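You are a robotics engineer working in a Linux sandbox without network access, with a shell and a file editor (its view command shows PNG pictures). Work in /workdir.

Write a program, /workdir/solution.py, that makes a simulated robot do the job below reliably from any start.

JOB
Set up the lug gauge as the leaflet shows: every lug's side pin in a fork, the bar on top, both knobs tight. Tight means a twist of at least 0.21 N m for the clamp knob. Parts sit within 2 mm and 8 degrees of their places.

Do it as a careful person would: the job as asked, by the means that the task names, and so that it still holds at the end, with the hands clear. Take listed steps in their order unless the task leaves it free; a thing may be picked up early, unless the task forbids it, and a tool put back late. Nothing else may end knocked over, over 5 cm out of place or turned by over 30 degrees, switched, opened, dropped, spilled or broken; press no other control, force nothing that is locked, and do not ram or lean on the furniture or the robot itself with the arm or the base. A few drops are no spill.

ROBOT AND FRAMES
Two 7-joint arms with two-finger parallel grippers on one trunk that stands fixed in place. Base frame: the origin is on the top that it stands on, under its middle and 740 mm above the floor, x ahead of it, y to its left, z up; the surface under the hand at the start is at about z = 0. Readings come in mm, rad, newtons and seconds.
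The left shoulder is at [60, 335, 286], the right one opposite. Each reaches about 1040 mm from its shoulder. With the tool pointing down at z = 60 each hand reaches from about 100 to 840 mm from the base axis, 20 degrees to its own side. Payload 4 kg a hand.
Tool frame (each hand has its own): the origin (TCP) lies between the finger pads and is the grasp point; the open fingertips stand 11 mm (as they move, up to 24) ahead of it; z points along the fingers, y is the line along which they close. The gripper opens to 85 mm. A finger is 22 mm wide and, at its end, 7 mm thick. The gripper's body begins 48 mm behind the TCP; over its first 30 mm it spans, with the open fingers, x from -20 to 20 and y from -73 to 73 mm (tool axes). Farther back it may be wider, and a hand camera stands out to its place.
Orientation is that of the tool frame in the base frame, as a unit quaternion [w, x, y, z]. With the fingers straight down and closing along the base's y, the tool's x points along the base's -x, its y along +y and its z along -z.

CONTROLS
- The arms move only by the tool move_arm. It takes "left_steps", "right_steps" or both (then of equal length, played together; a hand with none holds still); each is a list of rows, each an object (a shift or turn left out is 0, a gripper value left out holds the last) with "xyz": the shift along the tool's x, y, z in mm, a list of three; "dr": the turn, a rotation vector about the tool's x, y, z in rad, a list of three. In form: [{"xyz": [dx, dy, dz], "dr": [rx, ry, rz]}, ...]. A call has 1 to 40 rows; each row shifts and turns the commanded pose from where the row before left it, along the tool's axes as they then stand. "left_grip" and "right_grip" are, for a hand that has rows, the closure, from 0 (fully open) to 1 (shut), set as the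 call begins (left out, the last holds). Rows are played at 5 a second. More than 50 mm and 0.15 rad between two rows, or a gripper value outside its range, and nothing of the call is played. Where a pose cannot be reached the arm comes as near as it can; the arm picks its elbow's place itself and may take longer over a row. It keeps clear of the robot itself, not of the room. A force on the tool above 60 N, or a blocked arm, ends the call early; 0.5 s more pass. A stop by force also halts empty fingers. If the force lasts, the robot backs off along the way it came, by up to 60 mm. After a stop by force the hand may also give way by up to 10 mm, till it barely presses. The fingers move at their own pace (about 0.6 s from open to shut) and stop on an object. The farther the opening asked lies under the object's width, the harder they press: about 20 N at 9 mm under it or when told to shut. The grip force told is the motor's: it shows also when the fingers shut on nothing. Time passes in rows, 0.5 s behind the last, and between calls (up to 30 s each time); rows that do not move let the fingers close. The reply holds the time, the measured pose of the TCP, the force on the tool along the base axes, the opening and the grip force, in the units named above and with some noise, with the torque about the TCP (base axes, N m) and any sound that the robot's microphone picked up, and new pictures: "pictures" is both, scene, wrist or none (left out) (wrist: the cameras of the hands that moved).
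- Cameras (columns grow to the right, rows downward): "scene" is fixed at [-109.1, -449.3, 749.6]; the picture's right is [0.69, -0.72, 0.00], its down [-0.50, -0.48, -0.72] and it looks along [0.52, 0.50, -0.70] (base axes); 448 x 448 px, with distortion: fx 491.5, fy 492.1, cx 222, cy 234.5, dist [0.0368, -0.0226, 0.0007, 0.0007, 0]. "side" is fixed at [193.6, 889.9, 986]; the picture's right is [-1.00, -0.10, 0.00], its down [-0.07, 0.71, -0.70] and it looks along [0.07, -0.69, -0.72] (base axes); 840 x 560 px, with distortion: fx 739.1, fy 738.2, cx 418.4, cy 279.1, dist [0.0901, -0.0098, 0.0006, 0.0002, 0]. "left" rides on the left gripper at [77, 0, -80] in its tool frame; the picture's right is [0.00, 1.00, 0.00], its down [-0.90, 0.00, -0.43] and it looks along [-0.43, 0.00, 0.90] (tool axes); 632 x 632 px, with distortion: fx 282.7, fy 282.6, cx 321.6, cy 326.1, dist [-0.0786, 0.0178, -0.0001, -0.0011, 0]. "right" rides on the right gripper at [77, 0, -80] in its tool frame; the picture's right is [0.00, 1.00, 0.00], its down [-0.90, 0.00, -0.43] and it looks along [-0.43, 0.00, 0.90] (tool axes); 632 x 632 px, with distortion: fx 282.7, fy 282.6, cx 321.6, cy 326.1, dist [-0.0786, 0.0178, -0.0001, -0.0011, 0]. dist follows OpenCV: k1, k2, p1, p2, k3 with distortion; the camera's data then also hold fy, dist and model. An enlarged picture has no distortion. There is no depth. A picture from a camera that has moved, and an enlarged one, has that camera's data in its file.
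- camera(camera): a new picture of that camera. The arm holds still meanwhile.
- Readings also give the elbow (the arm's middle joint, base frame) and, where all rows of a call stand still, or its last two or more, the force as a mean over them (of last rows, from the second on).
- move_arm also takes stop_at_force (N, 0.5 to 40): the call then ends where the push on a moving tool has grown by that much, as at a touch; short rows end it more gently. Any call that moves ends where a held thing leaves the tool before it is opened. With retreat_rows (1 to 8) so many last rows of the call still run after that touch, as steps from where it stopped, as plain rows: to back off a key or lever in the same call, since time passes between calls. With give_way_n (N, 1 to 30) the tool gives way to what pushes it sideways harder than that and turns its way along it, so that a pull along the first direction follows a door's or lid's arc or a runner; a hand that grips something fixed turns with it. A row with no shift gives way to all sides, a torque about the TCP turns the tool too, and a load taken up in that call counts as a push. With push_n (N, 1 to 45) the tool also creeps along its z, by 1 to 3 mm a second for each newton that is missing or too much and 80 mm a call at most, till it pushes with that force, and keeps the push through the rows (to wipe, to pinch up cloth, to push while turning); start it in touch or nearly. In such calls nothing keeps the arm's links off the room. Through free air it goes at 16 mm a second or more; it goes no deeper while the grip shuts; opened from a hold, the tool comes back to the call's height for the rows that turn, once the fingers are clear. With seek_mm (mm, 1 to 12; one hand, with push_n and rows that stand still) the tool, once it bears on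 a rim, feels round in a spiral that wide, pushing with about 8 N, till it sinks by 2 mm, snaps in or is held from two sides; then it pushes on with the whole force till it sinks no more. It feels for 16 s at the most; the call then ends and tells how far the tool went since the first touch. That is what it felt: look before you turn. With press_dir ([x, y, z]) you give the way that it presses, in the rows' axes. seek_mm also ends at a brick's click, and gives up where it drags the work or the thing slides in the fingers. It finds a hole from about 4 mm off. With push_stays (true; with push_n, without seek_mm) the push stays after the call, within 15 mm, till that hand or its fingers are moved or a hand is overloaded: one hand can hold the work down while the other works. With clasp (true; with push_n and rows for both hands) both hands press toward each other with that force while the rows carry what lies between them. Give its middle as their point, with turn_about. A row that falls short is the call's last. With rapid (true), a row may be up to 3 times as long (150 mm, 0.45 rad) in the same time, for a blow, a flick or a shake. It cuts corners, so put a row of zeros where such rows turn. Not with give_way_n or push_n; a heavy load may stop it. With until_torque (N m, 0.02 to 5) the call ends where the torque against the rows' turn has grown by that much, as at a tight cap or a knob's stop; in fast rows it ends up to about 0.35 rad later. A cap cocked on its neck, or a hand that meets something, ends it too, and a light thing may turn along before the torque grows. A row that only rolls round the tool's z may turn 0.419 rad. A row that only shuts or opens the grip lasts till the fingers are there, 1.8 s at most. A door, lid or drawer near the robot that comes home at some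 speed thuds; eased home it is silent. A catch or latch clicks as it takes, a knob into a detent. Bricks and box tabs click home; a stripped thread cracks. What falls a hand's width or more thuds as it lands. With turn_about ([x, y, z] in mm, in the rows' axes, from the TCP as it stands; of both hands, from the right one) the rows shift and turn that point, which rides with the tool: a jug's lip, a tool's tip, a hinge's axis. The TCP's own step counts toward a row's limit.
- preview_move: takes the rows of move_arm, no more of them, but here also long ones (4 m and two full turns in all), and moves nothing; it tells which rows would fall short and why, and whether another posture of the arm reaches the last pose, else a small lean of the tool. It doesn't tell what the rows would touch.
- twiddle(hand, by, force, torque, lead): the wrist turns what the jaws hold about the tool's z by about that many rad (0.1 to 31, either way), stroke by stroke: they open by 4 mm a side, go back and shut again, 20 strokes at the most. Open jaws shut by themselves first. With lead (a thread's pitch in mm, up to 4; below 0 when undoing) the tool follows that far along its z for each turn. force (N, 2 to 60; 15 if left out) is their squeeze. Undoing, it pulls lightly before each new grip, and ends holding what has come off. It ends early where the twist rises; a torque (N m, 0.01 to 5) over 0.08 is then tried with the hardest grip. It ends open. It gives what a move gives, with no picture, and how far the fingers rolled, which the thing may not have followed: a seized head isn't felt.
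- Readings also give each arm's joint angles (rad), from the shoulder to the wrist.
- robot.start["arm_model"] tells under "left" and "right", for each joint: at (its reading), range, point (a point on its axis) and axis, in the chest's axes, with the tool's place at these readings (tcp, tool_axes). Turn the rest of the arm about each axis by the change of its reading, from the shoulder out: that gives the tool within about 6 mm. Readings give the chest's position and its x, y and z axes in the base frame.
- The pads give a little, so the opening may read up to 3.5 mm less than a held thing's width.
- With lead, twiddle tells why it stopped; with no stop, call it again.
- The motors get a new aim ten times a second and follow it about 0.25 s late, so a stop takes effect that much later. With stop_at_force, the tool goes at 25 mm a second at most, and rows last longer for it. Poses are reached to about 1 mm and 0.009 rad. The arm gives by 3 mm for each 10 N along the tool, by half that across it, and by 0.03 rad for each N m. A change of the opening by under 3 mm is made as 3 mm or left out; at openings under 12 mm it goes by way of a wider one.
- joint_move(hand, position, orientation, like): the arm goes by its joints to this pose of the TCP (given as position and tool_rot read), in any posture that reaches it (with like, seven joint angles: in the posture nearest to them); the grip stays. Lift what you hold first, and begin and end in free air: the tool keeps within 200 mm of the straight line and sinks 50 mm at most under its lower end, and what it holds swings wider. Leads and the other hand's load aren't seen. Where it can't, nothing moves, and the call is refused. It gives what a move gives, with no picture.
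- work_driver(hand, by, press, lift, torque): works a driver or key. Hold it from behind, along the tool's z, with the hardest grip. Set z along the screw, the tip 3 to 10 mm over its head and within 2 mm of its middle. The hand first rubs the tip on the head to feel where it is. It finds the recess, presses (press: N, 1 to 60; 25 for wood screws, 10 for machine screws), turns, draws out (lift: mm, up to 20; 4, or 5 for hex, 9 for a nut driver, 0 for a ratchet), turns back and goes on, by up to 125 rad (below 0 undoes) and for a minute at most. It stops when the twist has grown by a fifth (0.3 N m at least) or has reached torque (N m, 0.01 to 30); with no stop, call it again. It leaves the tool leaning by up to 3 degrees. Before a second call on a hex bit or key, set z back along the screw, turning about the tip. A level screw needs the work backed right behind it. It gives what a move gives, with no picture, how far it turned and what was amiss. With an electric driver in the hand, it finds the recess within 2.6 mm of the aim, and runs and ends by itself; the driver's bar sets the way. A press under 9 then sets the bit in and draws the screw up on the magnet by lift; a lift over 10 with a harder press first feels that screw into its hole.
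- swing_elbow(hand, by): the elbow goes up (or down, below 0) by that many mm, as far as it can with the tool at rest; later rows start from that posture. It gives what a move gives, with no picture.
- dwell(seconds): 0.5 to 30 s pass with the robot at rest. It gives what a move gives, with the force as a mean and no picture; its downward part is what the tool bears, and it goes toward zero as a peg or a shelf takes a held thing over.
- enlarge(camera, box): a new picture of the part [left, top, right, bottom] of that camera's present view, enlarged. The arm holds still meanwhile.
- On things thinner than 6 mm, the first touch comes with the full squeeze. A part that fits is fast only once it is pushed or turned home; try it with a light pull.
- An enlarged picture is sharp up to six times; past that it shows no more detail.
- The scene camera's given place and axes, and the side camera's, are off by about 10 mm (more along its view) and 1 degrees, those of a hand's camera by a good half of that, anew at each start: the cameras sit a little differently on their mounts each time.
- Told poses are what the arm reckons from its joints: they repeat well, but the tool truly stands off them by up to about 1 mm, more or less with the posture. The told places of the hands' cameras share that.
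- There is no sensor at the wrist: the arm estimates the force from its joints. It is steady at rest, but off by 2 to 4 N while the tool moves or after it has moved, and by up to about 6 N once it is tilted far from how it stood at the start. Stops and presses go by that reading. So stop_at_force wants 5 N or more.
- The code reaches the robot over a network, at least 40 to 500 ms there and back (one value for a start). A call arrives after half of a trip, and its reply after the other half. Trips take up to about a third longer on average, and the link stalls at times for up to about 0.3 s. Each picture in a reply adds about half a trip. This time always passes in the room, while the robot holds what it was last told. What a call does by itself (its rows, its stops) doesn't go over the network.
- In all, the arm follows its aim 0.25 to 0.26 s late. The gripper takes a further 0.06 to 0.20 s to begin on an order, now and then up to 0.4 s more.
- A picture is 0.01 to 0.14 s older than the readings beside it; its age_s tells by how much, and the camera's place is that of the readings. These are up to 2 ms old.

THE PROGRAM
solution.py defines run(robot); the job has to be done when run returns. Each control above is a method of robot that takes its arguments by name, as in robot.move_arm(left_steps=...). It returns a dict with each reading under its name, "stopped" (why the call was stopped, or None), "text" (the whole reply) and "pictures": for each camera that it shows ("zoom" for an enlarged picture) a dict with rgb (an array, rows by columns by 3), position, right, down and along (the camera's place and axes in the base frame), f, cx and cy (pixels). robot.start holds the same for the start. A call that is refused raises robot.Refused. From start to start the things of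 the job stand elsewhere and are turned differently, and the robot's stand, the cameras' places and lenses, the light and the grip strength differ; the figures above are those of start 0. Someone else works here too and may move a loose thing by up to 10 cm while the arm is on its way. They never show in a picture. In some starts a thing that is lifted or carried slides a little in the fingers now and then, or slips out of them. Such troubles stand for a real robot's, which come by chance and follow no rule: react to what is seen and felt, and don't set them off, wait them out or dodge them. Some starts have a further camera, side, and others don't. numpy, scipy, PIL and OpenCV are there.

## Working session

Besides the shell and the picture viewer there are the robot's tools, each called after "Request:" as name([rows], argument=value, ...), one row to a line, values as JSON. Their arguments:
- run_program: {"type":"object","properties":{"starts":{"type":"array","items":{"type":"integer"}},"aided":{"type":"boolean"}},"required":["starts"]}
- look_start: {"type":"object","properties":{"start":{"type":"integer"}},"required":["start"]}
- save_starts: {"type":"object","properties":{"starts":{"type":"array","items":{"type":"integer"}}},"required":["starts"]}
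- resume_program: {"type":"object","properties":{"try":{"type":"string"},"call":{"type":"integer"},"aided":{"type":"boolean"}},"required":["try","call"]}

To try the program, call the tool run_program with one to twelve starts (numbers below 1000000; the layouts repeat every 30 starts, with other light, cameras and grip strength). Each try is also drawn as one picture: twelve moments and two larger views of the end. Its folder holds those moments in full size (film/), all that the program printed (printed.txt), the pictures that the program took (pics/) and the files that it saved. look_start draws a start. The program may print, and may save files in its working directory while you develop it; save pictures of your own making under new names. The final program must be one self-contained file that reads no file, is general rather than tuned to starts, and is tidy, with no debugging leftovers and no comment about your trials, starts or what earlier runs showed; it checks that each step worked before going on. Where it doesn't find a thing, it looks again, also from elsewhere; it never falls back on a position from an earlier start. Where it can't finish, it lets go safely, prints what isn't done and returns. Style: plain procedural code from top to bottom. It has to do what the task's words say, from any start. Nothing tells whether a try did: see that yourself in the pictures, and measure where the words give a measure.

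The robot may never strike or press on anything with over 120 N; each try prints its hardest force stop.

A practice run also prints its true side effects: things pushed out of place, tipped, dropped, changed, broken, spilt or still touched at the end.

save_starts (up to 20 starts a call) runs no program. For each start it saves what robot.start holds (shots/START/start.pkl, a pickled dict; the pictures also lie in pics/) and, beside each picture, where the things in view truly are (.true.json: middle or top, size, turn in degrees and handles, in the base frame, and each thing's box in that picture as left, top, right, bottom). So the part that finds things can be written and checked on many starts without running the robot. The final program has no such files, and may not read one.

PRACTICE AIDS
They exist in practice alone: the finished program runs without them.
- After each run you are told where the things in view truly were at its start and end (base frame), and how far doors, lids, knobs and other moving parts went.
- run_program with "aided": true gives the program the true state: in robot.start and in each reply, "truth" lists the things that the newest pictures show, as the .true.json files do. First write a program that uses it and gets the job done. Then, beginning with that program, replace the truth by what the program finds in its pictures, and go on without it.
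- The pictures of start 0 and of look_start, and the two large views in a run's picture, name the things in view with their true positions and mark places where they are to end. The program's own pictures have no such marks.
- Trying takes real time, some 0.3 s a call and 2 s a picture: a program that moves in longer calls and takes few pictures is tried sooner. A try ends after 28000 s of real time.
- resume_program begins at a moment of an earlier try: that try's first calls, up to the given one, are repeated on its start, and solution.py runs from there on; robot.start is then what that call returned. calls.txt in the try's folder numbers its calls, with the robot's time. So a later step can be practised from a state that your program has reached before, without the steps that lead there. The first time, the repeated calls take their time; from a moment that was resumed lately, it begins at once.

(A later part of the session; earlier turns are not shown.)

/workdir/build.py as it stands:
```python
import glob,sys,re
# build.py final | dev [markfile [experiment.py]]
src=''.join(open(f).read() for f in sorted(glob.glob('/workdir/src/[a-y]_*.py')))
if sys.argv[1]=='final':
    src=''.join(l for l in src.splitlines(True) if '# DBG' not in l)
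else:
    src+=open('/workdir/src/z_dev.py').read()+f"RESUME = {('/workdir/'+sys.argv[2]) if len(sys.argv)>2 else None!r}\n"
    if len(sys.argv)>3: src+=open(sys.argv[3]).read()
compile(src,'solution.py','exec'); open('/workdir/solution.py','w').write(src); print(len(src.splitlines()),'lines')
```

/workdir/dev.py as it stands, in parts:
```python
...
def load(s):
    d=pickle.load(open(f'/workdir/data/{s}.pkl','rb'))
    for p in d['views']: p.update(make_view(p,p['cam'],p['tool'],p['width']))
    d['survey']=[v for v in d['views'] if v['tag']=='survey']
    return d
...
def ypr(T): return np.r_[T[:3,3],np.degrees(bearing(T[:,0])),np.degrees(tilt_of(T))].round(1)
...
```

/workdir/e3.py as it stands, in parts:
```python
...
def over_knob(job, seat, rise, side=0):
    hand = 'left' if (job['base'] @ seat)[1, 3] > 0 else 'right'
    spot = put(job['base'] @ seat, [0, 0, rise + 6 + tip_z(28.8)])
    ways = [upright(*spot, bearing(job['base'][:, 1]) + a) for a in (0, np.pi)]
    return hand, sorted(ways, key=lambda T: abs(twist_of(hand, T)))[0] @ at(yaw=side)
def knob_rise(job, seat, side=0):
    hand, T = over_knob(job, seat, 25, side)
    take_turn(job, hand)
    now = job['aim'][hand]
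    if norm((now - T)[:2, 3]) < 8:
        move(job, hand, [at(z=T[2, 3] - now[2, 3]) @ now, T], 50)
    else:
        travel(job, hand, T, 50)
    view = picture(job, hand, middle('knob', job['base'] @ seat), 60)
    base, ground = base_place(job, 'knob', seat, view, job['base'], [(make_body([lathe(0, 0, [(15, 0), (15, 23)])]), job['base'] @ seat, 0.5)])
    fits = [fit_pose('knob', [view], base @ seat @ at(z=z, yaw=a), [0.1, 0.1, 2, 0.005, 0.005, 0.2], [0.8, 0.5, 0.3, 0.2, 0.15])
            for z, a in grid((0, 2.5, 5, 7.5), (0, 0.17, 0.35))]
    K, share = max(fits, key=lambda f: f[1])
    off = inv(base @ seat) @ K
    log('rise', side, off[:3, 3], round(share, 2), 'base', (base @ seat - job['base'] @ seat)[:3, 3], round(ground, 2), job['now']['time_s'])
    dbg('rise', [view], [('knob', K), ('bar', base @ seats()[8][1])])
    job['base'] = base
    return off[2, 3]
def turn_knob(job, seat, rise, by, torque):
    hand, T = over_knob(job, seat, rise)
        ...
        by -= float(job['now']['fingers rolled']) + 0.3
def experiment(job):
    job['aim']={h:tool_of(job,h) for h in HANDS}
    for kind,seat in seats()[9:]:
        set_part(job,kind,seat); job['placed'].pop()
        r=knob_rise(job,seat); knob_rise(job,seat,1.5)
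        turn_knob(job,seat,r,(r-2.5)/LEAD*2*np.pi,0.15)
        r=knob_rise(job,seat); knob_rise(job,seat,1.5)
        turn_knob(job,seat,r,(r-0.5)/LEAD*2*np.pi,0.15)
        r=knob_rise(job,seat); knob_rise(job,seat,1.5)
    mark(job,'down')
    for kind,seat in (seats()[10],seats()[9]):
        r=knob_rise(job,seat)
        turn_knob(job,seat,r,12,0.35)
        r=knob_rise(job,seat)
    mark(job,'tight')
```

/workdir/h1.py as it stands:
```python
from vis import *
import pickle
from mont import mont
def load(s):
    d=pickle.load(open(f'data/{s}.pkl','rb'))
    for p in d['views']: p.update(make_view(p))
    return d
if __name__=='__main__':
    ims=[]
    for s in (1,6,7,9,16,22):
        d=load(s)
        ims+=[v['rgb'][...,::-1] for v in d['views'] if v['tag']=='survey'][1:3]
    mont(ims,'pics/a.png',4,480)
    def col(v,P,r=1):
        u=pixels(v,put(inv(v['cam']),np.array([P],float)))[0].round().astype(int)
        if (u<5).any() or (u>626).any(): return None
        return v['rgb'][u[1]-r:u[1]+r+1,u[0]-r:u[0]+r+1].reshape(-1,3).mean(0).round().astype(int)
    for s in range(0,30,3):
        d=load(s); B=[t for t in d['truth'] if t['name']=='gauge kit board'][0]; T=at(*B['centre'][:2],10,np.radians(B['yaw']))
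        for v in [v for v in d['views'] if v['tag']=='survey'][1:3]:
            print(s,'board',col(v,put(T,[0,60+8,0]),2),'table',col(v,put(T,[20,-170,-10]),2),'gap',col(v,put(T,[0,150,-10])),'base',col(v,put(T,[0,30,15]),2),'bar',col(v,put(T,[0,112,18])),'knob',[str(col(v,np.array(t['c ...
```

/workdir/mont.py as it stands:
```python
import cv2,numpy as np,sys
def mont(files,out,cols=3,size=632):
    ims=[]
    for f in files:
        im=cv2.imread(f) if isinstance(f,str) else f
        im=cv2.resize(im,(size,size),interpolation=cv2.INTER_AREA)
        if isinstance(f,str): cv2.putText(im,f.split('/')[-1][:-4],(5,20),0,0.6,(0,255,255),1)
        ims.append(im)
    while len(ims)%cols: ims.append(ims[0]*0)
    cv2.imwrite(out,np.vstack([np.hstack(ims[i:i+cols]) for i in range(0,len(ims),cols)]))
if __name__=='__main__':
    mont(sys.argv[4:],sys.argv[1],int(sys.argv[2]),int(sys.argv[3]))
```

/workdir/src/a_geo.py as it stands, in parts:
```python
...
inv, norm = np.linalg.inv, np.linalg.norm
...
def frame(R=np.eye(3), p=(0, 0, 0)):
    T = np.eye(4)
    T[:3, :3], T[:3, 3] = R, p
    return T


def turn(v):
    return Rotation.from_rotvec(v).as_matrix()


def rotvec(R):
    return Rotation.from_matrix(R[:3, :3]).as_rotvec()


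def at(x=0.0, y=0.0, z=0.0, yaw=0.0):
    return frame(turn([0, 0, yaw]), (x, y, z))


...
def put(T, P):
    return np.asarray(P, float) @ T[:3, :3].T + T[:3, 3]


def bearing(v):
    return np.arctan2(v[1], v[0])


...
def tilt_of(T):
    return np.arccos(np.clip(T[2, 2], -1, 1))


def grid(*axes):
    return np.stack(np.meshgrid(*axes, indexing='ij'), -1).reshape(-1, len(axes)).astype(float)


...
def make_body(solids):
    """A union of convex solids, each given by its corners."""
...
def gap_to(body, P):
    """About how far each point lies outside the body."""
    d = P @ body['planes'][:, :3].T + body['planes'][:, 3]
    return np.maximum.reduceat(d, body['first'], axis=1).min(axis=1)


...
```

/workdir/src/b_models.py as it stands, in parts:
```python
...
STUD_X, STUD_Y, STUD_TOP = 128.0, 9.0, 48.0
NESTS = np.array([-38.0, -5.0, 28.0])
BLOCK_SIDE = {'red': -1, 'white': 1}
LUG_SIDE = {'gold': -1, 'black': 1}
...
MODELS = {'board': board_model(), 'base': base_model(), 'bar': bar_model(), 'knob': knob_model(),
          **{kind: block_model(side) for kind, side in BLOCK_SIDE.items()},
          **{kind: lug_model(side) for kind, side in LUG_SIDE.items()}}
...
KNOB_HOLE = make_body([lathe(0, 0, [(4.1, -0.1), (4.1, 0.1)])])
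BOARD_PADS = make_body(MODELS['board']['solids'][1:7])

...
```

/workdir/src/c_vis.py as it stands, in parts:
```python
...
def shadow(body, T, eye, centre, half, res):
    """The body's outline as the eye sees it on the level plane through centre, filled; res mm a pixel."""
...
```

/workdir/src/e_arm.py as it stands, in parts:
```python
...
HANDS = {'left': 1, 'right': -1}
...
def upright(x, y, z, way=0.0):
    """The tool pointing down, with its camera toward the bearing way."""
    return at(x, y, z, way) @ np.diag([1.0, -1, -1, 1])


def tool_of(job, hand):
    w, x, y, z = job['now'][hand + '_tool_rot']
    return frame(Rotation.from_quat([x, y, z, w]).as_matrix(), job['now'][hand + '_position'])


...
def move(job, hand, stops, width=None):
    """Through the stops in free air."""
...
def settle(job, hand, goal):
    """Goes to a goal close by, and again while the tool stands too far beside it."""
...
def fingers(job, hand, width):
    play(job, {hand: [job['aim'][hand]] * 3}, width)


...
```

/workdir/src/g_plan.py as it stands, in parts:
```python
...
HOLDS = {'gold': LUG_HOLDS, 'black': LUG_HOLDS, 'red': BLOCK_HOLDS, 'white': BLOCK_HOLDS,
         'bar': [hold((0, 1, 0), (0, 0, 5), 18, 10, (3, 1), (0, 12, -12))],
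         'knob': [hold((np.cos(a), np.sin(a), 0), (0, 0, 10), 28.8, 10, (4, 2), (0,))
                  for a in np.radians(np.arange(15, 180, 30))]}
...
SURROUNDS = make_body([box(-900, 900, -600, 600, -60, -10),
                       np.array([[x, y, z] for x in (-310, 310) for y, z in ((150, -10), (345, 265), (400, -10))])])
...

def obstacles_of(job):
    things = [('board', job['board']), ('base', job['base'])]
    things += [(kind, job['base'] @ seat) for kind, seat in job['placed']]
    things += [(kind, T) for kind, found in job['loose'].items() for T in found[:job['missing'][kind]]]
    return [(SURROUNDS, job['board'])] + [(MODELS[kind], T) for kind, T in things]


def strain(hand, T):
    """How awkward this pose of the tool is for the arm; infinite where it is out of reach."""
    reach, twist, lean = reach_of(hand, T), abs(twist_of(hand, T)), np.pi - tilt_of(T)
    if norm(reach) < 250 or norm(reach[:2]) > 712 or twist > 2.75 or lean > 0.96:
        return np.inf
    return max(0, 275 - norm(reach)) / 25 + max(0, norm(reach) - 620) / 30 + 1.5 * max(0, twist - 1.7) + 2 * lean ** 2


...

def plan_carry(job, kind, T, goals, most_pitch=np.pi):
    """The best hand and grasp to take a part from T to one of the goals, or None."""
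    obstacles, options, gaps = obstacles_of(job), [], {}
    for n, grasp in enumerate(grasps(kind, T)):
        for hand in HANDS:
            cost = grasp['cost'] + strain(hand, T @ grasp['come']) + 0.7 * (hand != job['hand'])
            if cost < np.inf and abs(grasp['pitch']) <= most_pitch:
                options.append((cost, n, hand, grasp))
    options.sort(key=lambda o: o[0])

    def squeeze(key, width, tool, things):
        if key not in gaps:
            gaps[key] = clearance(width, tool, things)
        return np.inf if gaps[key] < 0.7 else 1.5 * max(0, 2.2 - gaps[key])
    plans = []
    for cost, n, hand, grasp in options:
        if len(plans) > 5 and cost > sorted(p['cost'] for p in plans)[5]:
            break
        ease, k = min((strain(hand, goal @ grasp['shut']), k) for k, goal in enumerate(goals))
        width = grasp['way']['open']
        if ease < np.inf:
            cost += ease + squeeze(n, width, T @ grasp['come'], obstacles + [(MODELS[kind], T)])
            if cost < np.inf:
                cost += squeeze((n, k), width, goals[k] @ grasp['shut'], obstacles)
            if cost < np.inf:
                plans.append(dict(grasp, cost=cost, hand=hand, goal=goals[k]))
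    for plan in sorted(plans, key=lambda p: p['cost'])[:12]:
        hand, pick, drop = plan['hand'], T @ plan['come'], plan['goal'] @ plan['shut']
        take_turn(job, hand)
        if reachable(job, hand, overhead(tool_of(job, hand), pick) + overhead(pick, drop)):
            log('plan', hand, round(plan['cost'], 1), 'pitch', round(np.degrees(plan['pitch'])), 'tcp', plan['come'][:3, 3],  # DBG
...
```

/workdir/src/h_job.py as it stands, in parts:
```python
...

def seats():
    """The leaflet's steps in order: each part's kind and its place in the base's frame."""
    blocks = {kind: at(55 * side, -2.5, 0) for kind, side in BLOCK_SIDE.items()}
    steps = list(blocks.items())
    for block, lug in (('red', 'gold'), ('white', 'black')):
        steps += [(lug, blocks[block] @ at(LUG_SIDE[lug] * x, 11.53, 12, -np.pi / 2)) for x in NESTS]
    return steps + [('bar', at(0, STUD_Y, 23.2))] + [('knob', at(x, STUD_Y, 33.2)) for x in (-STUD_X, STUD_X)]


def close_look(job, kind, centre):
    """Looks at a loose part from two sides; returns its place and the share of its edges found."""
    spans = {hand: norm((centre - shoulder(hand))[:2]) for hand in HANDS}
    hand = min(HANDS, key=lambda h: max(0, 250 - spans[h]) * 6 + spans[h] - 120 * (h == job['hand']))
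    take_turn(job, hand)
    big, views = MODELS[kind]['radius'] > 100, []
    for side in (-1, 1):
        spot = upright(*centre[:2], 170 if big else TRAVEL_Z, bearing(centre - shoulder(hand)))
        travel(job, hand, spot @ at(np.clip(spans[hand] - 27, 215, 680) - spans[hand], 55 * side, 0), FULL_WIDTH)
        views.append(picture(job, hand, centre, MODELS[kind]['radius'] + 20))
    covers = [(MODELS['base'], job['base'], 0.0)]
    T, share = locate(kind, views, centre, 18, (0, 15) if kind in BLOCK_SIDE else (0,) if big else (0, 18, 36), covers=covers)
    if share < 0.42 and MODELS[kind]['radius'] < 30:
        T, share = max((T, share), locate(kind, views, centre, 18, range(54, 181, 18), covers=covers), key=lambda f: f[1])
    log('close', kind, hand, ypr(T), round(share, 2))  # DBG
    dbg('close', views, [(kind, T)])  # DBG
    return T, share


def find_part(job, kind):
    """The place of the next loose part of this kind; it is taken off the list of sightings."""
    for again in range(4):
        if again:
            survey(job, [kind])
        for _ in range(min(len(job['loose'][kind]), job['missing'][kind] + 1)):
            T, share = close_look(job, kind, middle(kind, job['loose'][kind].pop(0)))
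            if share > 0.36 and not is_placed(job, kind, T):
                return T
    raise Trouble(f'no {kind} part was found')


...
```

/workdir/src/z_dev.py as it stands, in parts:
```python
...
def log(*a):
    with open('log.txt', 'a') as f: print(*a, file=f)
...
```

Request:
resume_program(try="012_start3", call=249)

```text
start 3: the program ran to its end; ended at 921 s after 113 calls; force stops 0; side effects: none; picture: runs/016_start3/film.png
truly, at the start (base frame, mm): gauge base middle [383.0, -3.0, 42.0], turned -92.0 degrees; plated lug middle [443.0, 171.0, 22.0], turned -23.0 degrees; plated lug middle [315.0, 162.0, 18.0], turned -175.0 degrees; plated lug middle [389.0, 198.0, 22.0], turned 174.0 degrees; nest block middle [278.0, 75.0, 20.0], turned -92.0 degrees; plated lug middle [428.0, -209.0, 22.0], turned -168.0 degrees; plated lug middle [363.0, -207.0, 22.0], turned 158.0 degrees; plated lug middle [308.0, -178.0, 22.0], turned 0.0 degrees; nest block middle [273.0, -74.0, 20.0], turned -92.0 degrees; gauge bar middle [470.0, -6.0, 23.0], turned -92.0 degrees; clamp knob middle [347.0, 345.0, 8.0], turned -104.0 degrees; clamp knob middle [307.0, -270.0, 18.0], turned -83.0 degrees; gauge leaflet middle [620.0, -20.0, 133.0], turned -90.0 degrees; gauge kit board middle [358.0, -2.0, 9.0], turned -92.0 degrees
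truly, at the end (base frame, mm): gauge base middle [383.0, -3.0, 42.0], turned -92.0 degrees; plated lug middle [384.0, 18.0, 46.0], turned 178.0 degrees; plated lug middle [386.0, 85.0, 46.0], turned 178.0 degrees; plated lug middle [385.0, 51.0, 46.0], turned 178.0 degrees; nest block middle [382.0, 52.0, 36.0], turned -92.0 degrees; plated lug middle [383.0, -24.0, 46.0], turned 179.0 degrees; plated lug middle [382.0, -57.0, 46.0], turned 178.0 degrees; plated lug middle [381.0, -90.0, 46.0], turned 178.0 degrees; nest block middle [379.0, -58.0, 36.0], turned -92.0 degrees; gauge bar middle [392.0, -4.0, 55.0], turned -92.0 degrees; clamp knob middle [388.0, -131.0, 67.0], turned -163.0 degrees; clamp knob middle [396.0, 125.0, 67.0], turned -152.0 degrees; gauge kit board middle [358.0, -2.0, 9.0], turned -92.0 degrees; yellow cloth middle [369.0, -552.0, 18.0], its own corners [[302.0, -486.0, 1.0], [266.0, -571.0, 21.0], [469.0, -581.0, 3.0], [404.0, -450.0, 1.0]], 34% lying open; gauge leaflet middle [620.0, -20.0, 133.0], turned -90.0 degrees
```

```bash
cd /workdir; cut -c1-260 runs/016_start3/log.txt; python mont.py pics/a.png 4 400 $(ls runs/016_start3/d*rise*.jpg | tail -12)
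```

```text
close knob right [ 307.4 -269.8   10.3    6.7    1.3] 0.64
plan right 0.5 pitch -7 tcp [ 2.31  0.62 29.46] twist 0.11 -1.68 span 295.0
pregrasp [-0.26 -0.04  0.14] [-0.23  0.48  0.05] 0.76
  press [-0.51 -0.05 -0.22] [-2.  1. -1.] [2.4, 0.0, 0.6]
grip 28.8 38.7 [2.3, -0.1, 0.7]
hover 40 held [-0.77  0.02  0.72] [-0.02  0.01  0.01] 0.74 base [-1.26 -0.72  0.4 ] 0.09 0.38 28.8
hover 19 held [ 0.03 -0.01 -0.02] [-0.1   0.07  0.03] 0.77 base [-0.35  0.12 -0.42] -0.08 0.4 28.8
  settle [ 0.46 -0.51 -0.11] [ 2. -2.  2.]
  settle [ 0.4  -0.3  -0.01] [ 2. -2.  2.]
  press [-0.99 -1.14 -3.16] [ 3. -1.  2.] [3.1, 0.7, 4.1]
lack 3.26
rise 0 [-0.34  0.01  7.4 ] 0.6 base [-0.32  0.17 -0.43] 0.46 411.4
rise 1.5 [-0.09  0.33  7.78] 0.57 base [0.07 0.53 0.24] 0.57 415.7
  settle [0.62 0.31 0.7 ] [ 4. -2. -1.]
  settle [0.62 0.41 0.4 ] [ 2. -2. -1.]
  settle [0.62 0.41 0.4 ] [ 4. -2. -1.]
  settle [0.62 0.41 0.4 ] [ 4. -2. -1.]
tw 24.6 0.15 [ 0.79 -0.8   4.1 ] [0.24, -0.18, -0.12] ['time_s: 488.6', 'fingers rolled: 16.93', 'strokes: 6'] ['stopped', 'text', 'time_s', 'chest position', 'chest axes', 'fingers rolled', 'strokes', 'pictures']
tw 7.4 0.15 [ 1.1  -0.41  5.4 ] [0.14, 0.21, -0.07] ['time_s: 531.6', 'fingers rolled: 7.383', 'strokes: 4'] ['stopped', 'text', 'time_s', 'chest position', 'chest axes', 'fingers rolled', 'strokes', 'pictures']
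rise 0 [-0.27 -0.02  2.53] 0.57 base [-0.24 -0.51 -0.42] 0.49 538.2
rise 1.5 [-0.07  0.31  2.96] 0.56 base [0.37 0.56 0.49] 0.57 542.3
  settle [-0.05 -0.72  0.1 ] [-2. -2. -5.]
  settle [-0.04 -0.52 -0.1 ] [-2. -2. -5.]
  settle [ 0.57  0.06 -0.2 ] [-2. -2. -5.]
  settle [ 0.57  0.06 -0.2 ] [-2. -2. -5.]
tw 10.2 0.15 [ 0.87 -0.24  2.2 ] [-0.03, 0.01, -0.01] ['time_s: 587.9', 'fingers rolled: 10.193', 'strokes: 4'] ['stopped', 'text', 'time_s', 'chest position', 'chest axes', 'fingers rolled', 'strokes', 'pictures']
rise 0 [-0.28 -0.02  0.42] 0.57 base [-0.26 -0.61 -0.48] 0.5 605.2
rise 1.5 [-0.09  0.31  0.84] 0.57 base [0.1  0.44 0.5 ] 0.56 610.8
close knob left [346.7 344.4   1.1  16.5   1.1] 0.64
plan left 0.0 pitch 0 tcp [ 0.   0.  29.6] twist -1.57 -1.42 span 286.0
pregrasp [-0.89 -0.1  -0.51] [-0.52  0.66 -0.28] 0.68
  press [ 0.07  0.43 -0.02] [ 4. -4. -8.] [-0.2, -0.1, 1.6]
grip 28.8 39.2 [0.6, 1.8, 1.2]
hover 40 held [-0.85  0.04  0.91] [-0.32  0.4  -0.05] 0.76 base [-0.24  0.67 -0.6 ] 0.01 0.46 28.8
hover 19 held [ 0.03 -0.   -0.01] [-0.16  0.09 -0.07] 0.75 base [ 0.08  0.39 -0.08] 0.01 0.43 28.8
  settle [-0.13 -0.13 -0.06] [-4.  3.  2.]
  press [-0.27 -0.25 -3.46] [-3.  3.  4.] [0.3, 1.7, 6.3]
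lack 3.47
rise 0 [0.31 0.12 7.7 ] 0.58 base [-0.61 -0.78 -0.5 ] 0.5 651.3
rise 1.5 [-0.03  0.19  7.8 ] 0.64 base [ 0.82 -0.11  0.74] 0.5 655.5
  settle [-0.28  0.13 -0.03] [-2.  4.  3.]
tw 26.1 0.15 [ 0.41 -0.29  2.57] [0.19, 0.31, -0.07] ['time_s: 723.8', 'fingers rolled: 15.882', 'strokes: 6'] ['stopped', 'text', 'time_s', 'chest position', 'chest axes', 'fingers rolled', 'strokes', 'pictures']
tw 9.9 0.15 [ 0.81 -0.21  4.17] [0.1, 0.11, 0.01] ['time_s: 779.3', 'fingers rolled: 9.931', 'strokes: 5'] ['stopped', 'text', 'time_s', 'chest position', 'chest axes', 'fingers rolled', 'strokes', 'pictures']
rise 0 [-0.02  0.11  2.28] 0.58 base [-0.84 -0.17 -0.3 ] 0.46 781.6
rise 1.5 [-0.    0.2   2.36] 0.61 base [0.6  0.35 0.7 ] 0.52 785.7
  settle [-0.22  0.17 -0.14] [-2.  4.  2.]
tw 9.0 0.15 [0.58 0.14 0.46] [0.29, 0.13, 0.03] ['time_s: 826.3', 'fingers rolled: 8.971', 'strokes: 4'] ['stopped', 'text', 'time_s', 'chest position', 'chest axes', 'fingers rolled', 'strokes', 'pictures']
rise 0 [0.02 0.08 0.45] 0.6 base [-0.31 -0.28 -0.58] 0.46 845.5
rise 1.5 [0.01 0.18 0.35] 0.61 base [0.23 0.22 0.48] 0.51 851.0
mark down 343 d 22
rise 0 [0.03 0.09 0.4 ] 0.59 base [-0.37 -0.43 -0.36] 0.47 855.2
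  settle [0.05 0.32 0.01] [-0. -4. -4.]
tw 12 0.35 [ 1.02 -0.61  0.51] [-0.09, 0.31, -0.03] ['time_s: 875.5', 'fingers rolled: 2.635', 'strokes: 3', 'stopped: the twist at the wrist rose to the torque asked for'] ['stopped', 'text', 'time_s', 'chest position', 'chest axes', 'fingers rolled', 'stroke
rise 0 [0.01 0.09 0.25] 0.59 base [-0.1   0.08 -0.57] 0.47 881.3
rise 0 [-0.13  0.04  0.53] 0.57 base [-0.59  0.19  1.51] 0.36 891.0
  settle [-0.88  0.    0.36] [4. 6. 2.]
  settle [-0.08 -0.22  0.36] [-4. -2.  2.]
tw 12 0.35 [ 2.2  -0.98  1.26] [-0.13, -0.05, 0.06] ['time_s: 913.5', 'fingers rolled: 2.897', 'strokes: 3', 'stopped: the twist at the wrist rose to the torque asked for'] ['stopped', 'text', 'time_s', 'chest position', 'chest axes', 'fingers rolled', 'stroke
rise 0 [-0.17  0.    0.47] 0.6 base [ 0.24 -0.4  -0.09] 0.47 920.5
mark tight 362 d 26
END 362 calls 819 s real 7 s cpu
```

View /workdir/pics/a.png

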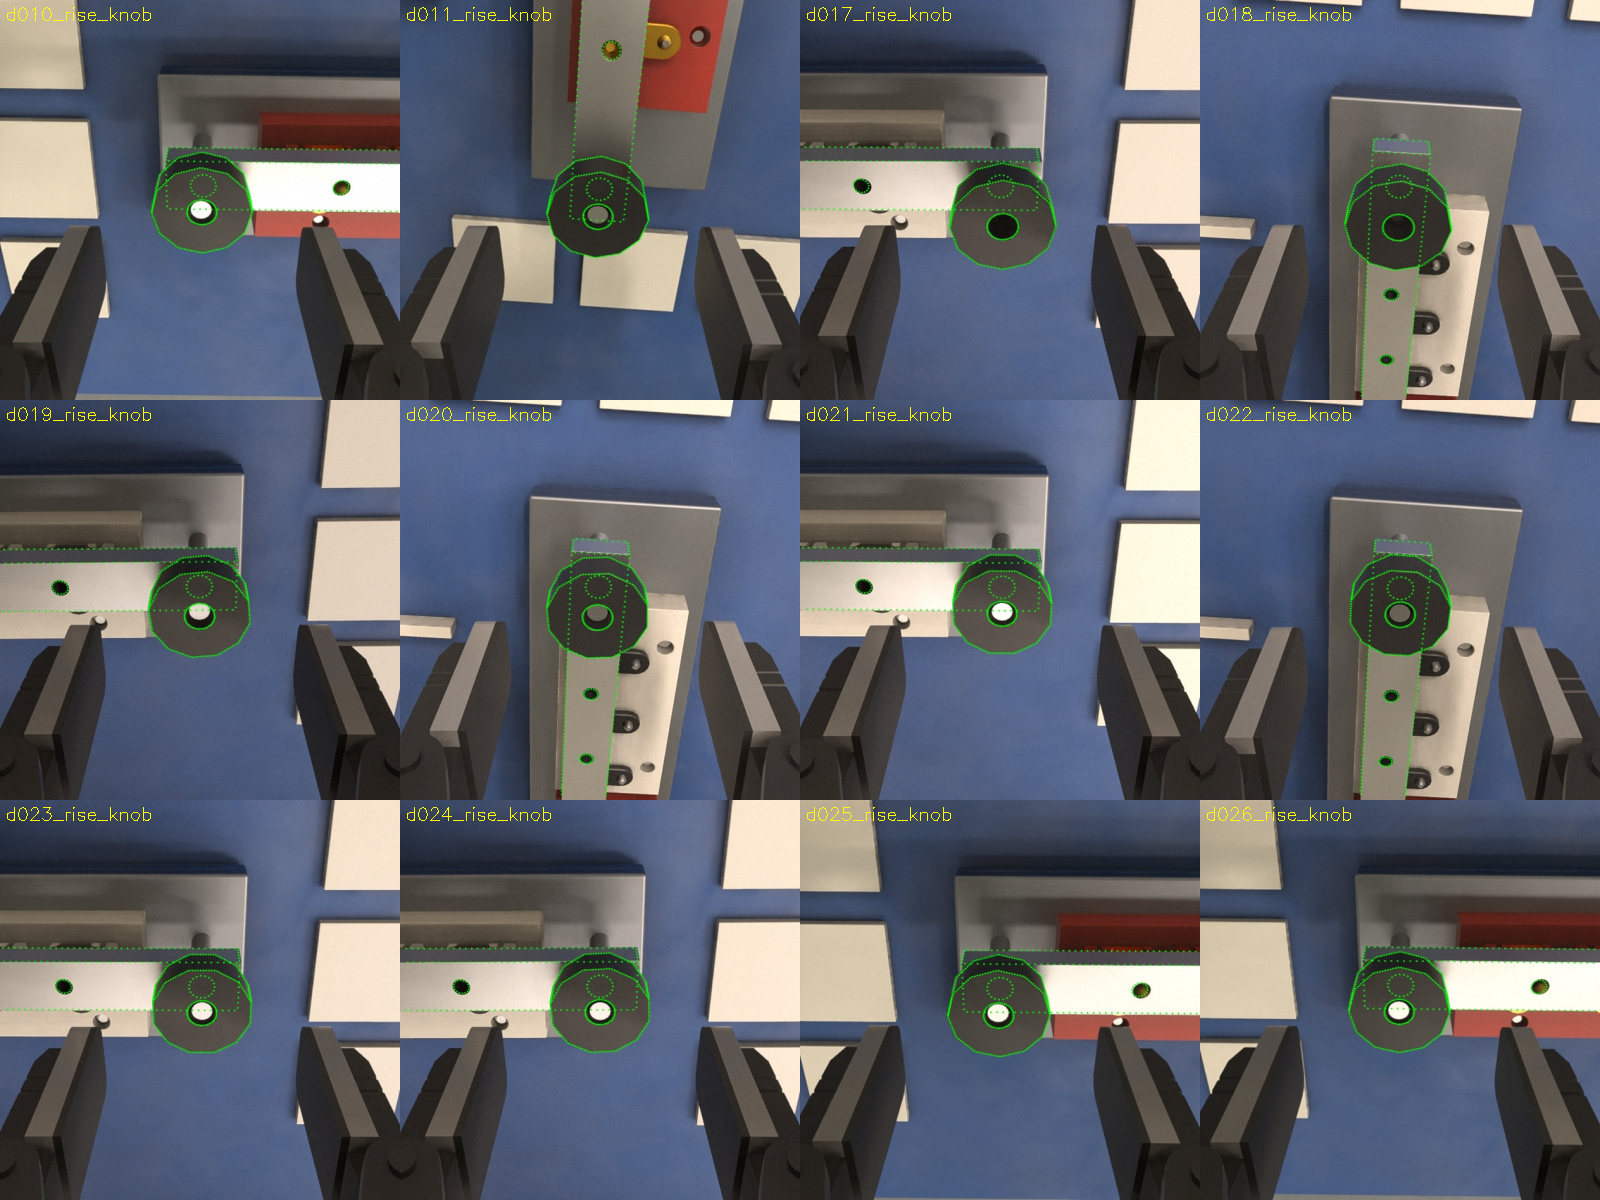

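```bash
cd /workdir && python - <<'E'
s=open('e3.py').read()
s=s[:s.index('def experiment')]
s=s.replace("    job['base'] = base\n    return off[2, 3]","    job['base'] = base\n    log('   yaw', (np.degrees(bearing(off[:,0]))%30).round(1)); job['kyaw']=bearing(K[:,0])\n    return off[2, 3]")
s+='''
def experiment(job):
    for kind,seat,n in ((*seats()[9],40),(*seats()[10],14)):
        r=knob_rise(job,seat)
        hand,T=over_knob(job,seat,r)
        a=(job['kyaw']+np.pi/12-bearing(T[:,1])+np.pi/12)%(np.pi/6)-np.pi/12
        T=T@at(yaw=-a)
        move(job,hand,[at(z=12)@T],40); settle(job,hand,T); fingers(job,hand,0)
        T0=tool_of(job,hand)
        log('grip',job['now'][hand+'_width'],job['now'][hand+'_ft_torque'],job['now'][hand+'_wrist_force'])
        sg=1 if n==40 else -1
        for k in range(n):
            job['now']=job['robot'].move_arm(**{hand+'_steps':[{'dr':[0,0,sg*(0.012 if k<12 else 0.04)]},{},{}]})
            log(k,round(rotvec(inv(T0)@tool_of(job,hand))[2],3),job['now'][hand+'_ft_torque'][2],job['now'][hand+'_width'],job['now'][hand+'_wrist_force'],job['now']['stopped'],[l for l in job['now']['text'].split('\\n') if 'sound' in l or 'heard' in l])
        job['aim'][hand]=tool_of(job,hand)
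        fingers(job,hand,45); log('open',job['now'][hand+'_ft_torque'])
        knob_rise(job,seat)
'''
open('e4.py','w').write(s)
E
python build.py dev runs/016_start3/mark362.pkl e4.py
```

```text
1184 lines
```

Request:
resume_program(try="016_start3", call=362)

```text
start 3: the program ran to its end; ended at 1028 s after 74 calls; force stops 0; side effects: none; picture: runs/017_start3/film.png
truly, at the start (base frame, mm): gauge base middle [383.0, -3.0, 42.0], turned -92.0 degrees; plated lug middle [443.0, 171.0, 22.0], turned -23.0 degrees; plated lug middle [315.0, 162.0, 18.0], turned -175.0 degrees; plated lug middle [389.0, 198.0, 22.0], turned 174.0 degrees; nest block middle [278.0, 75.0, 20.0], turned -92.0 degrees; plated lug middle [428.0, -209.0, 22.0], turned -168.0 degrees; plated lug middle [363.0, -207.0, 22.0], turned 158.0 degrees; plated lug middle [308.0, -178.0, 22.0], turned 0.0 degrees; nest block middle [273.0, -74.0, 20.0], turned -92.0 degrees; gauge bar middle [470.0, -6.0, 23.0], turned -92.0 degrees; clamp knob middle [347.0, 345.0, 8.0], turned -104.0 degrees; clamp knob middle [307.0, -270.0, 18.0], turned -83.0 degrees; gauge leaflet middle [620.0, -20.0, 133.0], turned -90.0 degrees; gauge kit board middle [358.0, -2.0, 9.0], turned -92.0 degrees
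truly, at the end (base frame, mm): gauge base middle [383.0, -3.0, 42.0], turned -92.0 degrees; plated lug middle [384.0, 18.0, 46.0], turned 178.0 degrees; plated lug middle [386.0, 85.0, 46.0], turned 178.0 degrees; plated lug middle [385.0, 51.0, 46.0], turned 178.0 degrees; nest block middle [382.0, 52.0, 36.0], turned -92.0 degrees; plated lug middle [383.0, -25.0, 46.0], turned 179.0 degrees; plated lug middle [382.0, -58.0, 46.0], turned 178.0 degrees; plated lug middle [380.0, -90.0, 46.0], turned 178.0 degrees; nest block middle [379.0, -58.0, 36.0], turned -92.0 degrees; gauge bar middle [392.0, -4.0, 55.0], turned -92.0 degrees; clamp knob middle [388.0, -131.0, 67.0], turned -160.0 degrees; clamp knob middle [396.0, 125.0, 67.0], turned -152.0 degrees; gauge kit board middle [358.0, -2.0, 9.0], turned -92.0 degrees; gauge leaflet middle [620.0, -20.0, 133.0], turned -90.0 degrees; white tray middle [605.0, 530.0, 15.0], turned -90.0 degrees
```

```bash
cd /workdir; grep -v settle runs/017_start3/log.txt | cut -c1-200
```

```text
rise 0 [-0.19  0.02  0.69] 0.63 base [ 0.32  0.22 -0.17] 0.49 923.6
   yaw 0.0
grip 28.8 [-0.23, -0.05, 0.13] [0.0, 1.5, 1.9]
0 0.004 0.32 28.8 [-0.3, -0.1, 1.7] None []
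1 0.014 0.43 28.8 [-0.8, 0.0, 1.1] None []
2 0.024 0.49 29.2 [-0.2, -0.1, 0.7] None []
3 0.034 0.45 29.2 [0.1, -0.7, 1.3] None []
4 0.042 0.47 29.2 [0.8, -1.2, 2.3] None []
5 0.055 0.48 29.2 [0.9, -1.7, 2.3] None []
6 0.071 0.4 29.2 [0.4, -0.2, 1.7] None []
7 0.079 0.44 29.2 [0.6, -2.0, 1.3] None []
8 0.093 0.37 29.6 [0.5, -1.7, 1.2] None []
9 0.103 0.48 29.6 [-0.5, -2.2, 1.1] None []
10 0.12 0.28 29.6 [-0.1, -1.0, 1.5] None []
11 0.128 0.2 29.6 [-0.2, -1.2, 1.7] None []
12 0.171 0.76 29.6 [0.7, -1.1, 1.5] None []
13 0.21 0.55 30.0 [0.2, 1.3, 0.2] None []
14 0.254 0.55 30.0 [1.9, 1.7, -0.6] None []
15 0.299 0.18 30.0 [1.2, 1.5, 2.2] None []
16 0.339 0.17 30.0 [0.3, 3.0, 1.9] None []
17 0.373 -0.02 29.6 [2.0, 2.1, -1.0] None []
18 0.416 0.17 29.6 [1.9, 1.2, -0.1] None []
19 0.462 0.04 29.2 [3.5, 2.4, -0.8] None []
20 0.495 0.15 29.2 [4.2, 3.4, 0.0] None []
21 0.532 0.28 28.8 [-0.3, 1.2, 0.4] None []
22 0.563 0.55 29.2 [1.4, 2.5, 2.0] None []
23 0.607 0.5 29.6 [1.7, 2.6, -0.4] None []
24 0.647 0.44 29.6 [0.9, 1.5, 0.2] None []
25 0.687 0.36 29.6 [0.4, 0.7, 0.5] None []
26 0.727 0.29 30.0 [2.1, 1.4, -0.5] None []
27 0.772 0.31 30.0 [2.5, 1.8, 1.0] None []
28 0.812 0.04 30.0 [3.3, 2.8, -0.1] None []
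29 0.855 0.22 30.0 [2.7, 2.0, -0.3] None []
30 0.893 0.17 29.6 [1.5, 2.9, -0.1] None []
31 0.939 0.2 29.6 [1.0, 1.9, 0.2] None []
32 0.983 0.09 29.2 [2.1, -2.2, 0.0] None []
33 1.019 0.33 29.2 [3.0, 0.8, -1.5] None []
34 1.049 0.29 28.8 [3.1, 1.8, -0.2] None []
35 1.086 0.33 29.2 [3.2, 0.6, -0.5] None []
36 1.121 0.48 29.2 [2.4, 0.1, 2.9] None []
37 1.161 0.48 29.6 [1.1, 1.8, 0.4] None []
38 1.207 0.58 29.6 [3.3, 0.8, -1.3] None []
39 1.246 0.16 30.0 [3.9, 2.1, -0.7] None []
open [0.2, -0.13, 0.08]
rise 0 [-0.21  0.    0.67] 0.63 base [-0.09 -0.33 -0.07] 0.52 988.0
   yaw 29.8
rise 0 [0.06 0.08 0.37] 0.64 base [-0.62  0.1  -0.89] 0.48 996.8
   yaw 17.8
grip 28.8 [0.3, 0.28, 0.12] [1.4, 0.0, -1.1]
0 -0.002 -0.3 28.8 [0.9, 0.4, -1.1] None []
1 -0.016 -0.22 28.8 [0.3, 0.9, -1.2] None []
2 -0.028 -0.28 29.2 [-0.1, 1.0, -1.2] None []
3 -0.036 -0.15 29.2 [0.1, 1.3, -1.3] None []
4 -0.046 -0.44 29.2 [0.0, 0.4, -1.0] None []
5 -0.058 -0.2 29.2 [-0.5, 1.6, -0.9] None []
6 -0.068 -0.34 29.2 [-0.2, 1.1, -0.5] None []
7 -0.082 -0.34 29.2 [-0.5, 1.5, -0.7] None []
8 -0.092 -0.4 29.2 [-0.2, 2.3, -0.5] None []
9 -0.104 -0.53 29.2 [-0.2, 1.3, -0.2] None []
10 -0.114 -0.36 29.2 [-0.5, 2.4, -0.3] None []
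11 -0.126 -0.53 29.2 [0.1, 1.3, -0.7] None []
12 -0.166 -0.11 29.6 [0.0, -0.4, 1.4] None []
13 -0.215 0.01 29.6 [2.0, -0.7, -1.2] None []
open [0.32, 0.19, 0.13]
rise 0 [ 0.34 -0.    0.46] 0.46 base [-0.03  0.56 -0.7 ] 0.53 1027.7
   yaw 21.7
END 436 calls 268 s real 2 s cpu
```

```bash
cd /workdir
cat h3.py | head -40
```

```text
from h1 import *
import sys
s=int(sys.argv[1]); d=load(s)
mont([v['rgb'][...,::-1] for v in d['views'] if v['tag']=='survey'],'pics/a.png',2,632)
mont([v['rgb'][...,::-1] for v in d['views'] if isinstance(v['tag'],tuple)],'pics/b.png',6,260)
```

```bash
cd /workdir && cat g1.py; python - <<'E'
import pickle
d=pickle.load(open('/workdir/data/pose3.pkl','rb')); print([(k,q) for k,T,q,t in d])
b=pickle.load(open('/workdir/data/b3.pkl','rb')); print(type(b), b.keys() if hasattr(b,'keys') else len(b))
E
```

```text
from cad import *
from mont import mont
D7,_,_=pickle.load(open('f7.pkl','rb')); D.update(D7)
D1,cams,poses=pickle.load(open('f1.pkl','rb'))
def bar2(D):
    return make_model([box(-D['Lx'],D['Lx'],-D['Ly'],D['Ly'],D['Lz']-.05,D['Lz'])],[(k*D['Lsx'],0,D['Lz'],D['Lh'],1) for k in (-1,1)]+[(D['q%d'%k],0,D['Lz'],D['Ls'],1) for k in range(6)],1.5)
BUILD['bar']=bar2
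D.update({'q%d'%k:(k-2.5)*33.7 for k in range(6)}); D.update(Lh=4.2,Ls=2.4,Lsx=128,gc=4.9,gt=6.6)
V=[load(f) for f in sorted(glob.glob('runs/006_start3/*_cal*.pkl'))]
obs=[]
G=lambda w: make_model([np.array([[x,m*(w/2+y),tipz(w)+z] for x in (-12,12) for y,z in ((-1,1),(9,1),(16,-8),(60,-70),(-1,-70))]) for m in (1,-1)],pitch=50)
for h in ('left','right'):
    poses[h+'bar']=('bar',at(*poses[h+'bar'][1][:3,3],np.radians(-91.8)))
for v in V:
    v['cam']=v['hand']; obs+=[(v,k) for k in poses if k.startswith(v['hand'])]; v['covers']=[(G(85),inv(v['told']@cams[v['hand']])@v['tool'],0)]
flat=list(poses)
bundle(obs,poses,cams,D,[],[1,1,.5,.5],flat=flat,verbose=False)
TT=bundle(obs,poses,cams,D,['n0','pitch','hw','hr_','hy','py','fy','sx','sy','dy','d1','d2','d3','d4','Lsx']+['q%d'%k for k in range(6)],[1]*3+[.5]*3+[.3]*4,viewsig=0.05,flat=flat)
v=V[0]
im=draw(v,[(BUILD[poses[k][0]](D),TT(v,k)) for k in poses if k.startswith('left')],3)
cv2.imwrite('pics/a.png',im[200:1500,100:1800])
[('gold', 0.5845713077822248), ('gold', 0.635666929168489), ('gold', 0.6390706277281737), ('red', 0.49234672848725053), ('black', 0.5240580037941258), ('black', 0.5390390384353098), ('black', 0.6164710260550877), ('white', 0.46842291663088587), ('knob', 0.3069942993441994), ('knob', 0.6198615163515013)]
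<class 'dict'> dict_keys(['cams', 'poses', 'fixed'])
```

```bash
cd /workdir && grep -l plan_carry *.py; cat t8.py
```

```text
e2.py
solution.py
from dev import *
ims=[]
for s,kind,n in ((4,'knob',14),(5,'knob',14),(6,'knob',14),(10,'knob',14),(12,'knob',14),(17,'knob',14),(25,'knob',14),(20,'black',14),(24,'gold',10),(24,'white',10),(29,'white',10)):
    d=load(s); b=pickle.load(open(f'data/b{s}.pkl','rb'))
    for v in d['views']: v['cam']=v['cam']@b['cams'][v['hand']]
    P=pickle.load(open(f'data/pose{s}.pkl','rb'))
    F=sight(kind,d['survey'],(320,90,17),520,n)
    for p in P:
        c=np.array(p[3]['centre'])
        if p[0]!=kind or min(norm(middle(kind,T)-c) for _,T in F)<8: continue
        q,T=min(F,key=lambda f:norm(middle(kind,f[1])-c)); V=[v for v in d['survey'] if shows(v,c)]
        print(s,kind,c,'tilt',p[3]['tilt'],'views',len(V),'nearest',round(q,2),middle(kind,T)-c,ypr(T)[3:])
        for v in V[:2]:
            u=pixels(v,put(inv(v['cam']),[c]))[0].astype(int)+80; r=70 if kind=='white' else 40
            im=np.pad(draw(v,[(MODELS[kind],T)],3),((240,240),(240,240),(0,0)))[3*(u[1]-r):3*(u[1]+r),3*(u[0]-r):3*(u[0]+r)].copy(); cv2.putText(im,str(s),(5,25),0,.8,(0,255,255),2); ims.append(im)
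mont(ims,'pics/a.png',7,220)
```

```bash
cd /workdir && python - <<'E'
from dev import *
d=pickle.load(open('data/3.pkl','rb')); print(d.keys()); t=d['truth']; print(type(t)); print([x for x in t if x['name'] in('gauge base','gauge bar','gauge kit board')] if isinstance(t,list) else list(t.items())[:3])
E
```

```text
dict_keys(['views', 'truth', 'corr'])
<class 'list'>
[{'name': 'gauge base', 'centre': [383.0, -3.0, 42.0], 'size': [290.0, 72.0, 64.0], 'yaw': -92.0, 'tilt': 0, 'foot_top_z': [10.0, 74.0]}, {'name': 'gauge bar', 'centre': [470.0, -6.0, 23.0], 'size': [280.0, 18.0, 10.0], 'yaw': -92.0, 'tilt': 0, 'foot_top_z': [18.0, 28.0]}, {'name': 'gauge kit board', 'centre': [358.0, -2.0, 9.0], 'size': [660.0, 280.0, 18.0], 'yaw': -92.0, 'tilt': 0, 'foot_top_z': [0.0, 18.0]}]
```

```bash
cd /workdir && python - <<'E'
s=open('src/g_plan.py').read()
s=s.replace('''def obstacles_of(job):
    things = [('board', job['board']), ('base', job['base'])]
    things += [(kind, job['base'] @ seat) for kind, seat in job['placed']]
    things += [(kind, T) for kind, found in job['loose'].items() for T in found[:job['missing'][kind]]]
    return [(SURROUNDS, job['board'])] + [(MODELS[kind], T) for kind, T in things]
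''','''def obstacles_of(job, taken):
    """All that stands about, as (body, place), but for the one part of the kind that is being taken."""
    things = [('base', job['base'])] + [(kind, job['base'] @ seat) for kind, seat in job['placed']]
    things += [(kind, T) for kind, found in job['loose'].items() for T in found[:max(0, missing(job, kind) - (kind == taken))]]
    return [(SURROUNDS, job['board']), (MODELS['board'], job['board'])] + [(MODELS[kind], T) for kind, T in things]


def free_places(job, kind, R):
    """Places on the bare board for a part that rests turned by R, at any yaw, the easiest to reach first."""
    model, board = MODELS[kind], job['board']
    obstacles = [(BOARD_FIXTURES, board)] + obstacles_of(job, kind)[2:]
    outline = (model['P'][::4] - model['mid']) @ R.T
    low = ((model['corners'] - model['mid']) @ R.T)[:, 2].min()
    spots = sorted(put(board, grid(range(-270, 271, 30), range(-110, 111, 20), [-low])), key=lambda p: norm(p[:2] - [340, 0]))
    places = []
    for spot in spots:
        for yaw in bearing(board[:, 0]) + np.arange(12) * np.pi / 6:
            T = at(*spot, yaw)
            P = put(T, outline) * [1, 1, 0] + [0, 0, board[2, 3] + 2]
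            if (np.abs(put(inv(board), P)[:, :2]) < [315, 125]).all() and all(
                    gap_to(body['shadow'], put(inv(place), P)).min() > 20 for body, place in obstacles):
                places.append(T @ frame(R, -R @ model['mid']))
        if len(places) >= 30:
            break
    return places
''')
s=s.replace("def plan_carry(job, kind, T, goals, most_pitch=np.pi):","def plan_carry(job, kind, T, goals):").replace("obstacles_of(job), [], {}","obstacles_of(job, kind), [], {}").replace("if cost < np.inf and abs(grasp['pitch']) <= most_pitch:","if cost < np.inf:")
open('src/g_plan.py','w').write(s)
E
```

```text
(no output)
```

```bash
cd /workdir && python - <<'E'
s=open('src/g_plan.py').read()
old=s[s.index("def free_places"):s.index("def strain")]
new='''def free_places(job, kind, R):
    """Places on the bare board for a part that rests turned by R, at any yaw, where both hands reach well."""
    model, board = MODELS[kind], job['board']
    centre, eye = board[:3, 3], put(board, [0, 0, 1e5])
    bare = shadow(BOARD_SLAB, board, eye, centre, 250, 2)
    for body, place in [(BOARD_PADS, board)] + obstacles_of(job, kind)[2:]:
        bare *= 1 - shadow(body, place, eye, centre, 250, 2)
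    room = 2 * cv2.distanceTransform(bare.astype(np.uint8), cv2.DIST_L2, 3)
    rest = frame(R, -R @ model['mid'])
    spots = put(board, grid(range(-270, 271, 30), range(-110, 111, 15), [-put(rest, model['corners'])[:, 2].min()]))
    places = []
    for spot in sorted(spots, key=lambda p: norm(p[:2] - [340, 0])):
        for yaw in bearing(board[:, 0]) + np.arange(12) * np.pi / 6:
            col, row = ((put(at(*spot, yaw) @ rest, model['P']) - centre)[:, :2] / 2 + 250).astype(int).T
            if room[row, col].min() > min(40, 900 / model['radius'] + 8):
                places.append(at(*spot, yaw) @ rest)
        if len(places) >= 20:
            break
    return places


'''
s=s.replace(old,new)
s+='''

def plan_aside(job, kind, T):
    """A carry that sets the part down where and how it is easier to take again, or None."""
    tips = [turn(np.multiply(axis, a)) for axis in ((1, 0, 0), (0, 1, 0)) for a in (0.45, -0.45)]
    sides = {'knob': [turn([np.pi / 2, 0, 0]) @ turn([0, 0, a]) for a in np.radians(np.arange(15, 360, 30))],
             **{lug: [turn([0, -np.pi / 2, 0]), turn([side * np.pi / 2, 0, 0])] for lug, side in LUG_SIDE.items()}}
    for R in [np.eye(3)] + tips + (sides.get(kind, []) if tilt_of(T) > 1.8 else []):
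        goals = free_places(job, kind, R)
        plan = plan_carry(job, kind, T, goals) if goals else None
        if plan:
            return plan
    return None
'''
open('src/g_plan.py','w').write(s)
s=open('src/b_models.py').read()
s=s.replace("BOARD_PADS = make_body(MODELS['board']['solids'][1:7])","BOARD_SLAB, BOARD_PADS = make_body(MODELS['board']['solids'][:1]), make_body(MODELS['board']['solids'][1:])")
s+='''

def leaflet():
    """The leaflet's steps in order: each part's kind and its seat in the base's frame."""
    blocks = {kind: at(55 * side, -2.5, 0) for kind, side in BLOCK_SIDE.items()}
    steps = list(blocks.items())
    for block, lug in (('red', 'gold'), ('white', 'black')):
        steps += [(lug, blocks[block] @ at(LUG_SIDE[lug] * x, 11.53, 12, -np.pi / 2)) for x in NESTS]
    return steps + [('bar', at(0, STUD_Y, 23.2))] + [('knob', at(x, STUD_Y, 33.2)) for x in (-STUD_X, STUD_X)]


STEPS = leaflet()


def steps_left(job):
    return [step for step in STEPS if not any(step[0] == kind and np.allclose(step[1], seat) for kind, seat in job['placed'])]


def missing(job, kind):
    return sum(k == kind for k, _ in steps_left(job))
'''
open('src/b_models.py','w').write(s)
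s=open('src/h_job.py').read()
s=s.replace(s[s.index("def seats():"):s.index("def close_look")],"").replace("job['missing'][kind] + 1","missing(job, kind) + 1")
open('src/h_job.py','w').write(s)
E
cat > pl.py <<'E'
from dev import *
LOG=[]
def log(*a): LOG.append(' '.join(map(str,a)))
def reachable(*a): return True
def take_turn(job,h): job['hand']=h
def tool_of(job,h): return upright(360,300*HANDS[h],260)
def mkjob(s):
    d=pickle.load(open(f'data/{s}.pkl','rb')); t={x['name']:x for x in d['truth']}
    def lev(n,z): c=t[n]['centre']; return at(c[0],c[1],z,np.radians(t[n]['yaw']))
    job={'board':lev('gauge kit board',10),'base':lev('gauge base',26),'placed':[],'hand':'left','loose':{k:[] for k in HOLDS}}
    for k,T,q,_ in pickle.load(open(f'data/pose{s}.pkl','rb')): job['loose'][k].append(T)
    job['loose']['bar']=[lev('gauge bar',t['gauge bar']['centre'][2]-5)]
    return job
def goals_of(job,kind,seat):
    return [job['base']@seat@at(yaw=a) for a in {'bar':(0,np.pi),'knob':np.arange(12)*np.pi/6}.get(kind,(0,))]
def one(s):
    job=mkjob(s); out=[]
    for kind,seat in STEPS:
        T=job['loose'][kind].pop(0); t0=time.time()
        for k in range(3):
            p=plan_carry(job,kind,T,goals_of(job,kind,seat))
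            if p:
                if p['cost']>6 or k: out.append(f"{s} {kind} {ypr(T)} {LOG[-1]} {time.time()-t0:.0f}s")
                break
            p=plan_aside(job,kind,T)
            out.append(f"{s} {kind} {ypr(T)} ASIDE {p and LOG[-1]} -> {p and ypr(p['goal'])} {time.time()-t0:.0f}s")
            if not p: break
            T=p['goal']
            if tilt_of(T)<0.5: T=at(*T[:2,3],10,bearing(T[:,0]))
        job['placed'].append((kind,seat))
    return out
if __name__=='__main__':
    with Pool(2) as P:
        for o in P.imap(one,[int(a) for a in sys.argv[1:]] or range(30)): print(*o,sep='\n',end='\n' if o else '',flush=True)
E
time python pl.py
```

```text
multiprocessing.pool.RemoteTraceback: 
"""
Traceback (most recent call last):
  File "/workdir/pl.py", line 21, in one
    p=plan_carry(job,kind,T,goals_of(job,kind,seat))
  File "/workdir/src/g_plan.py", line 133, in plan_carry
    take_turn(job, hand)
    ~~~~~~~~~^^^^^^^^^^^
  File "/workdir/src/e_arm.py", line 155, in take_turn
    park(job, other(hand))
    ~~~~^^^^^^^^^^^^^^^^^^
  File "/workdir/src/e_arm.py", line 148, in park
    if norm(tool_of(job, hand)[:3, 3] - spot[:3, 3]) > 20:
            ~~~~~~~^^^^^^^^^^^
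  File "/workdir/src/e_arm.py", line 24, in tool_of
    w, x, y, z = job['now'][hand + '_tool_rot']
                 ~~~^^^^^^^
KeyError: 'now'
"""

The above exception was the direct cause of the following exception:

Traceback (most recent call last):
  File "/workdir/pl.py", line 34, in <module>
    for o in P.imap(one,[int(a) for a in sys.argv[1:]] or range(30)): print(*o,sep='\n',end='\n' if o else '',flush=True)
             ~~~~~~^^^^^^^^^^^^^^^^^^^^^^^^^^^^^^^^^^^^^^^^^^^^^^^^^
KeyError: 'now'

real	0m0.582s
user	0m0.648s
sys	0m0.117s
```

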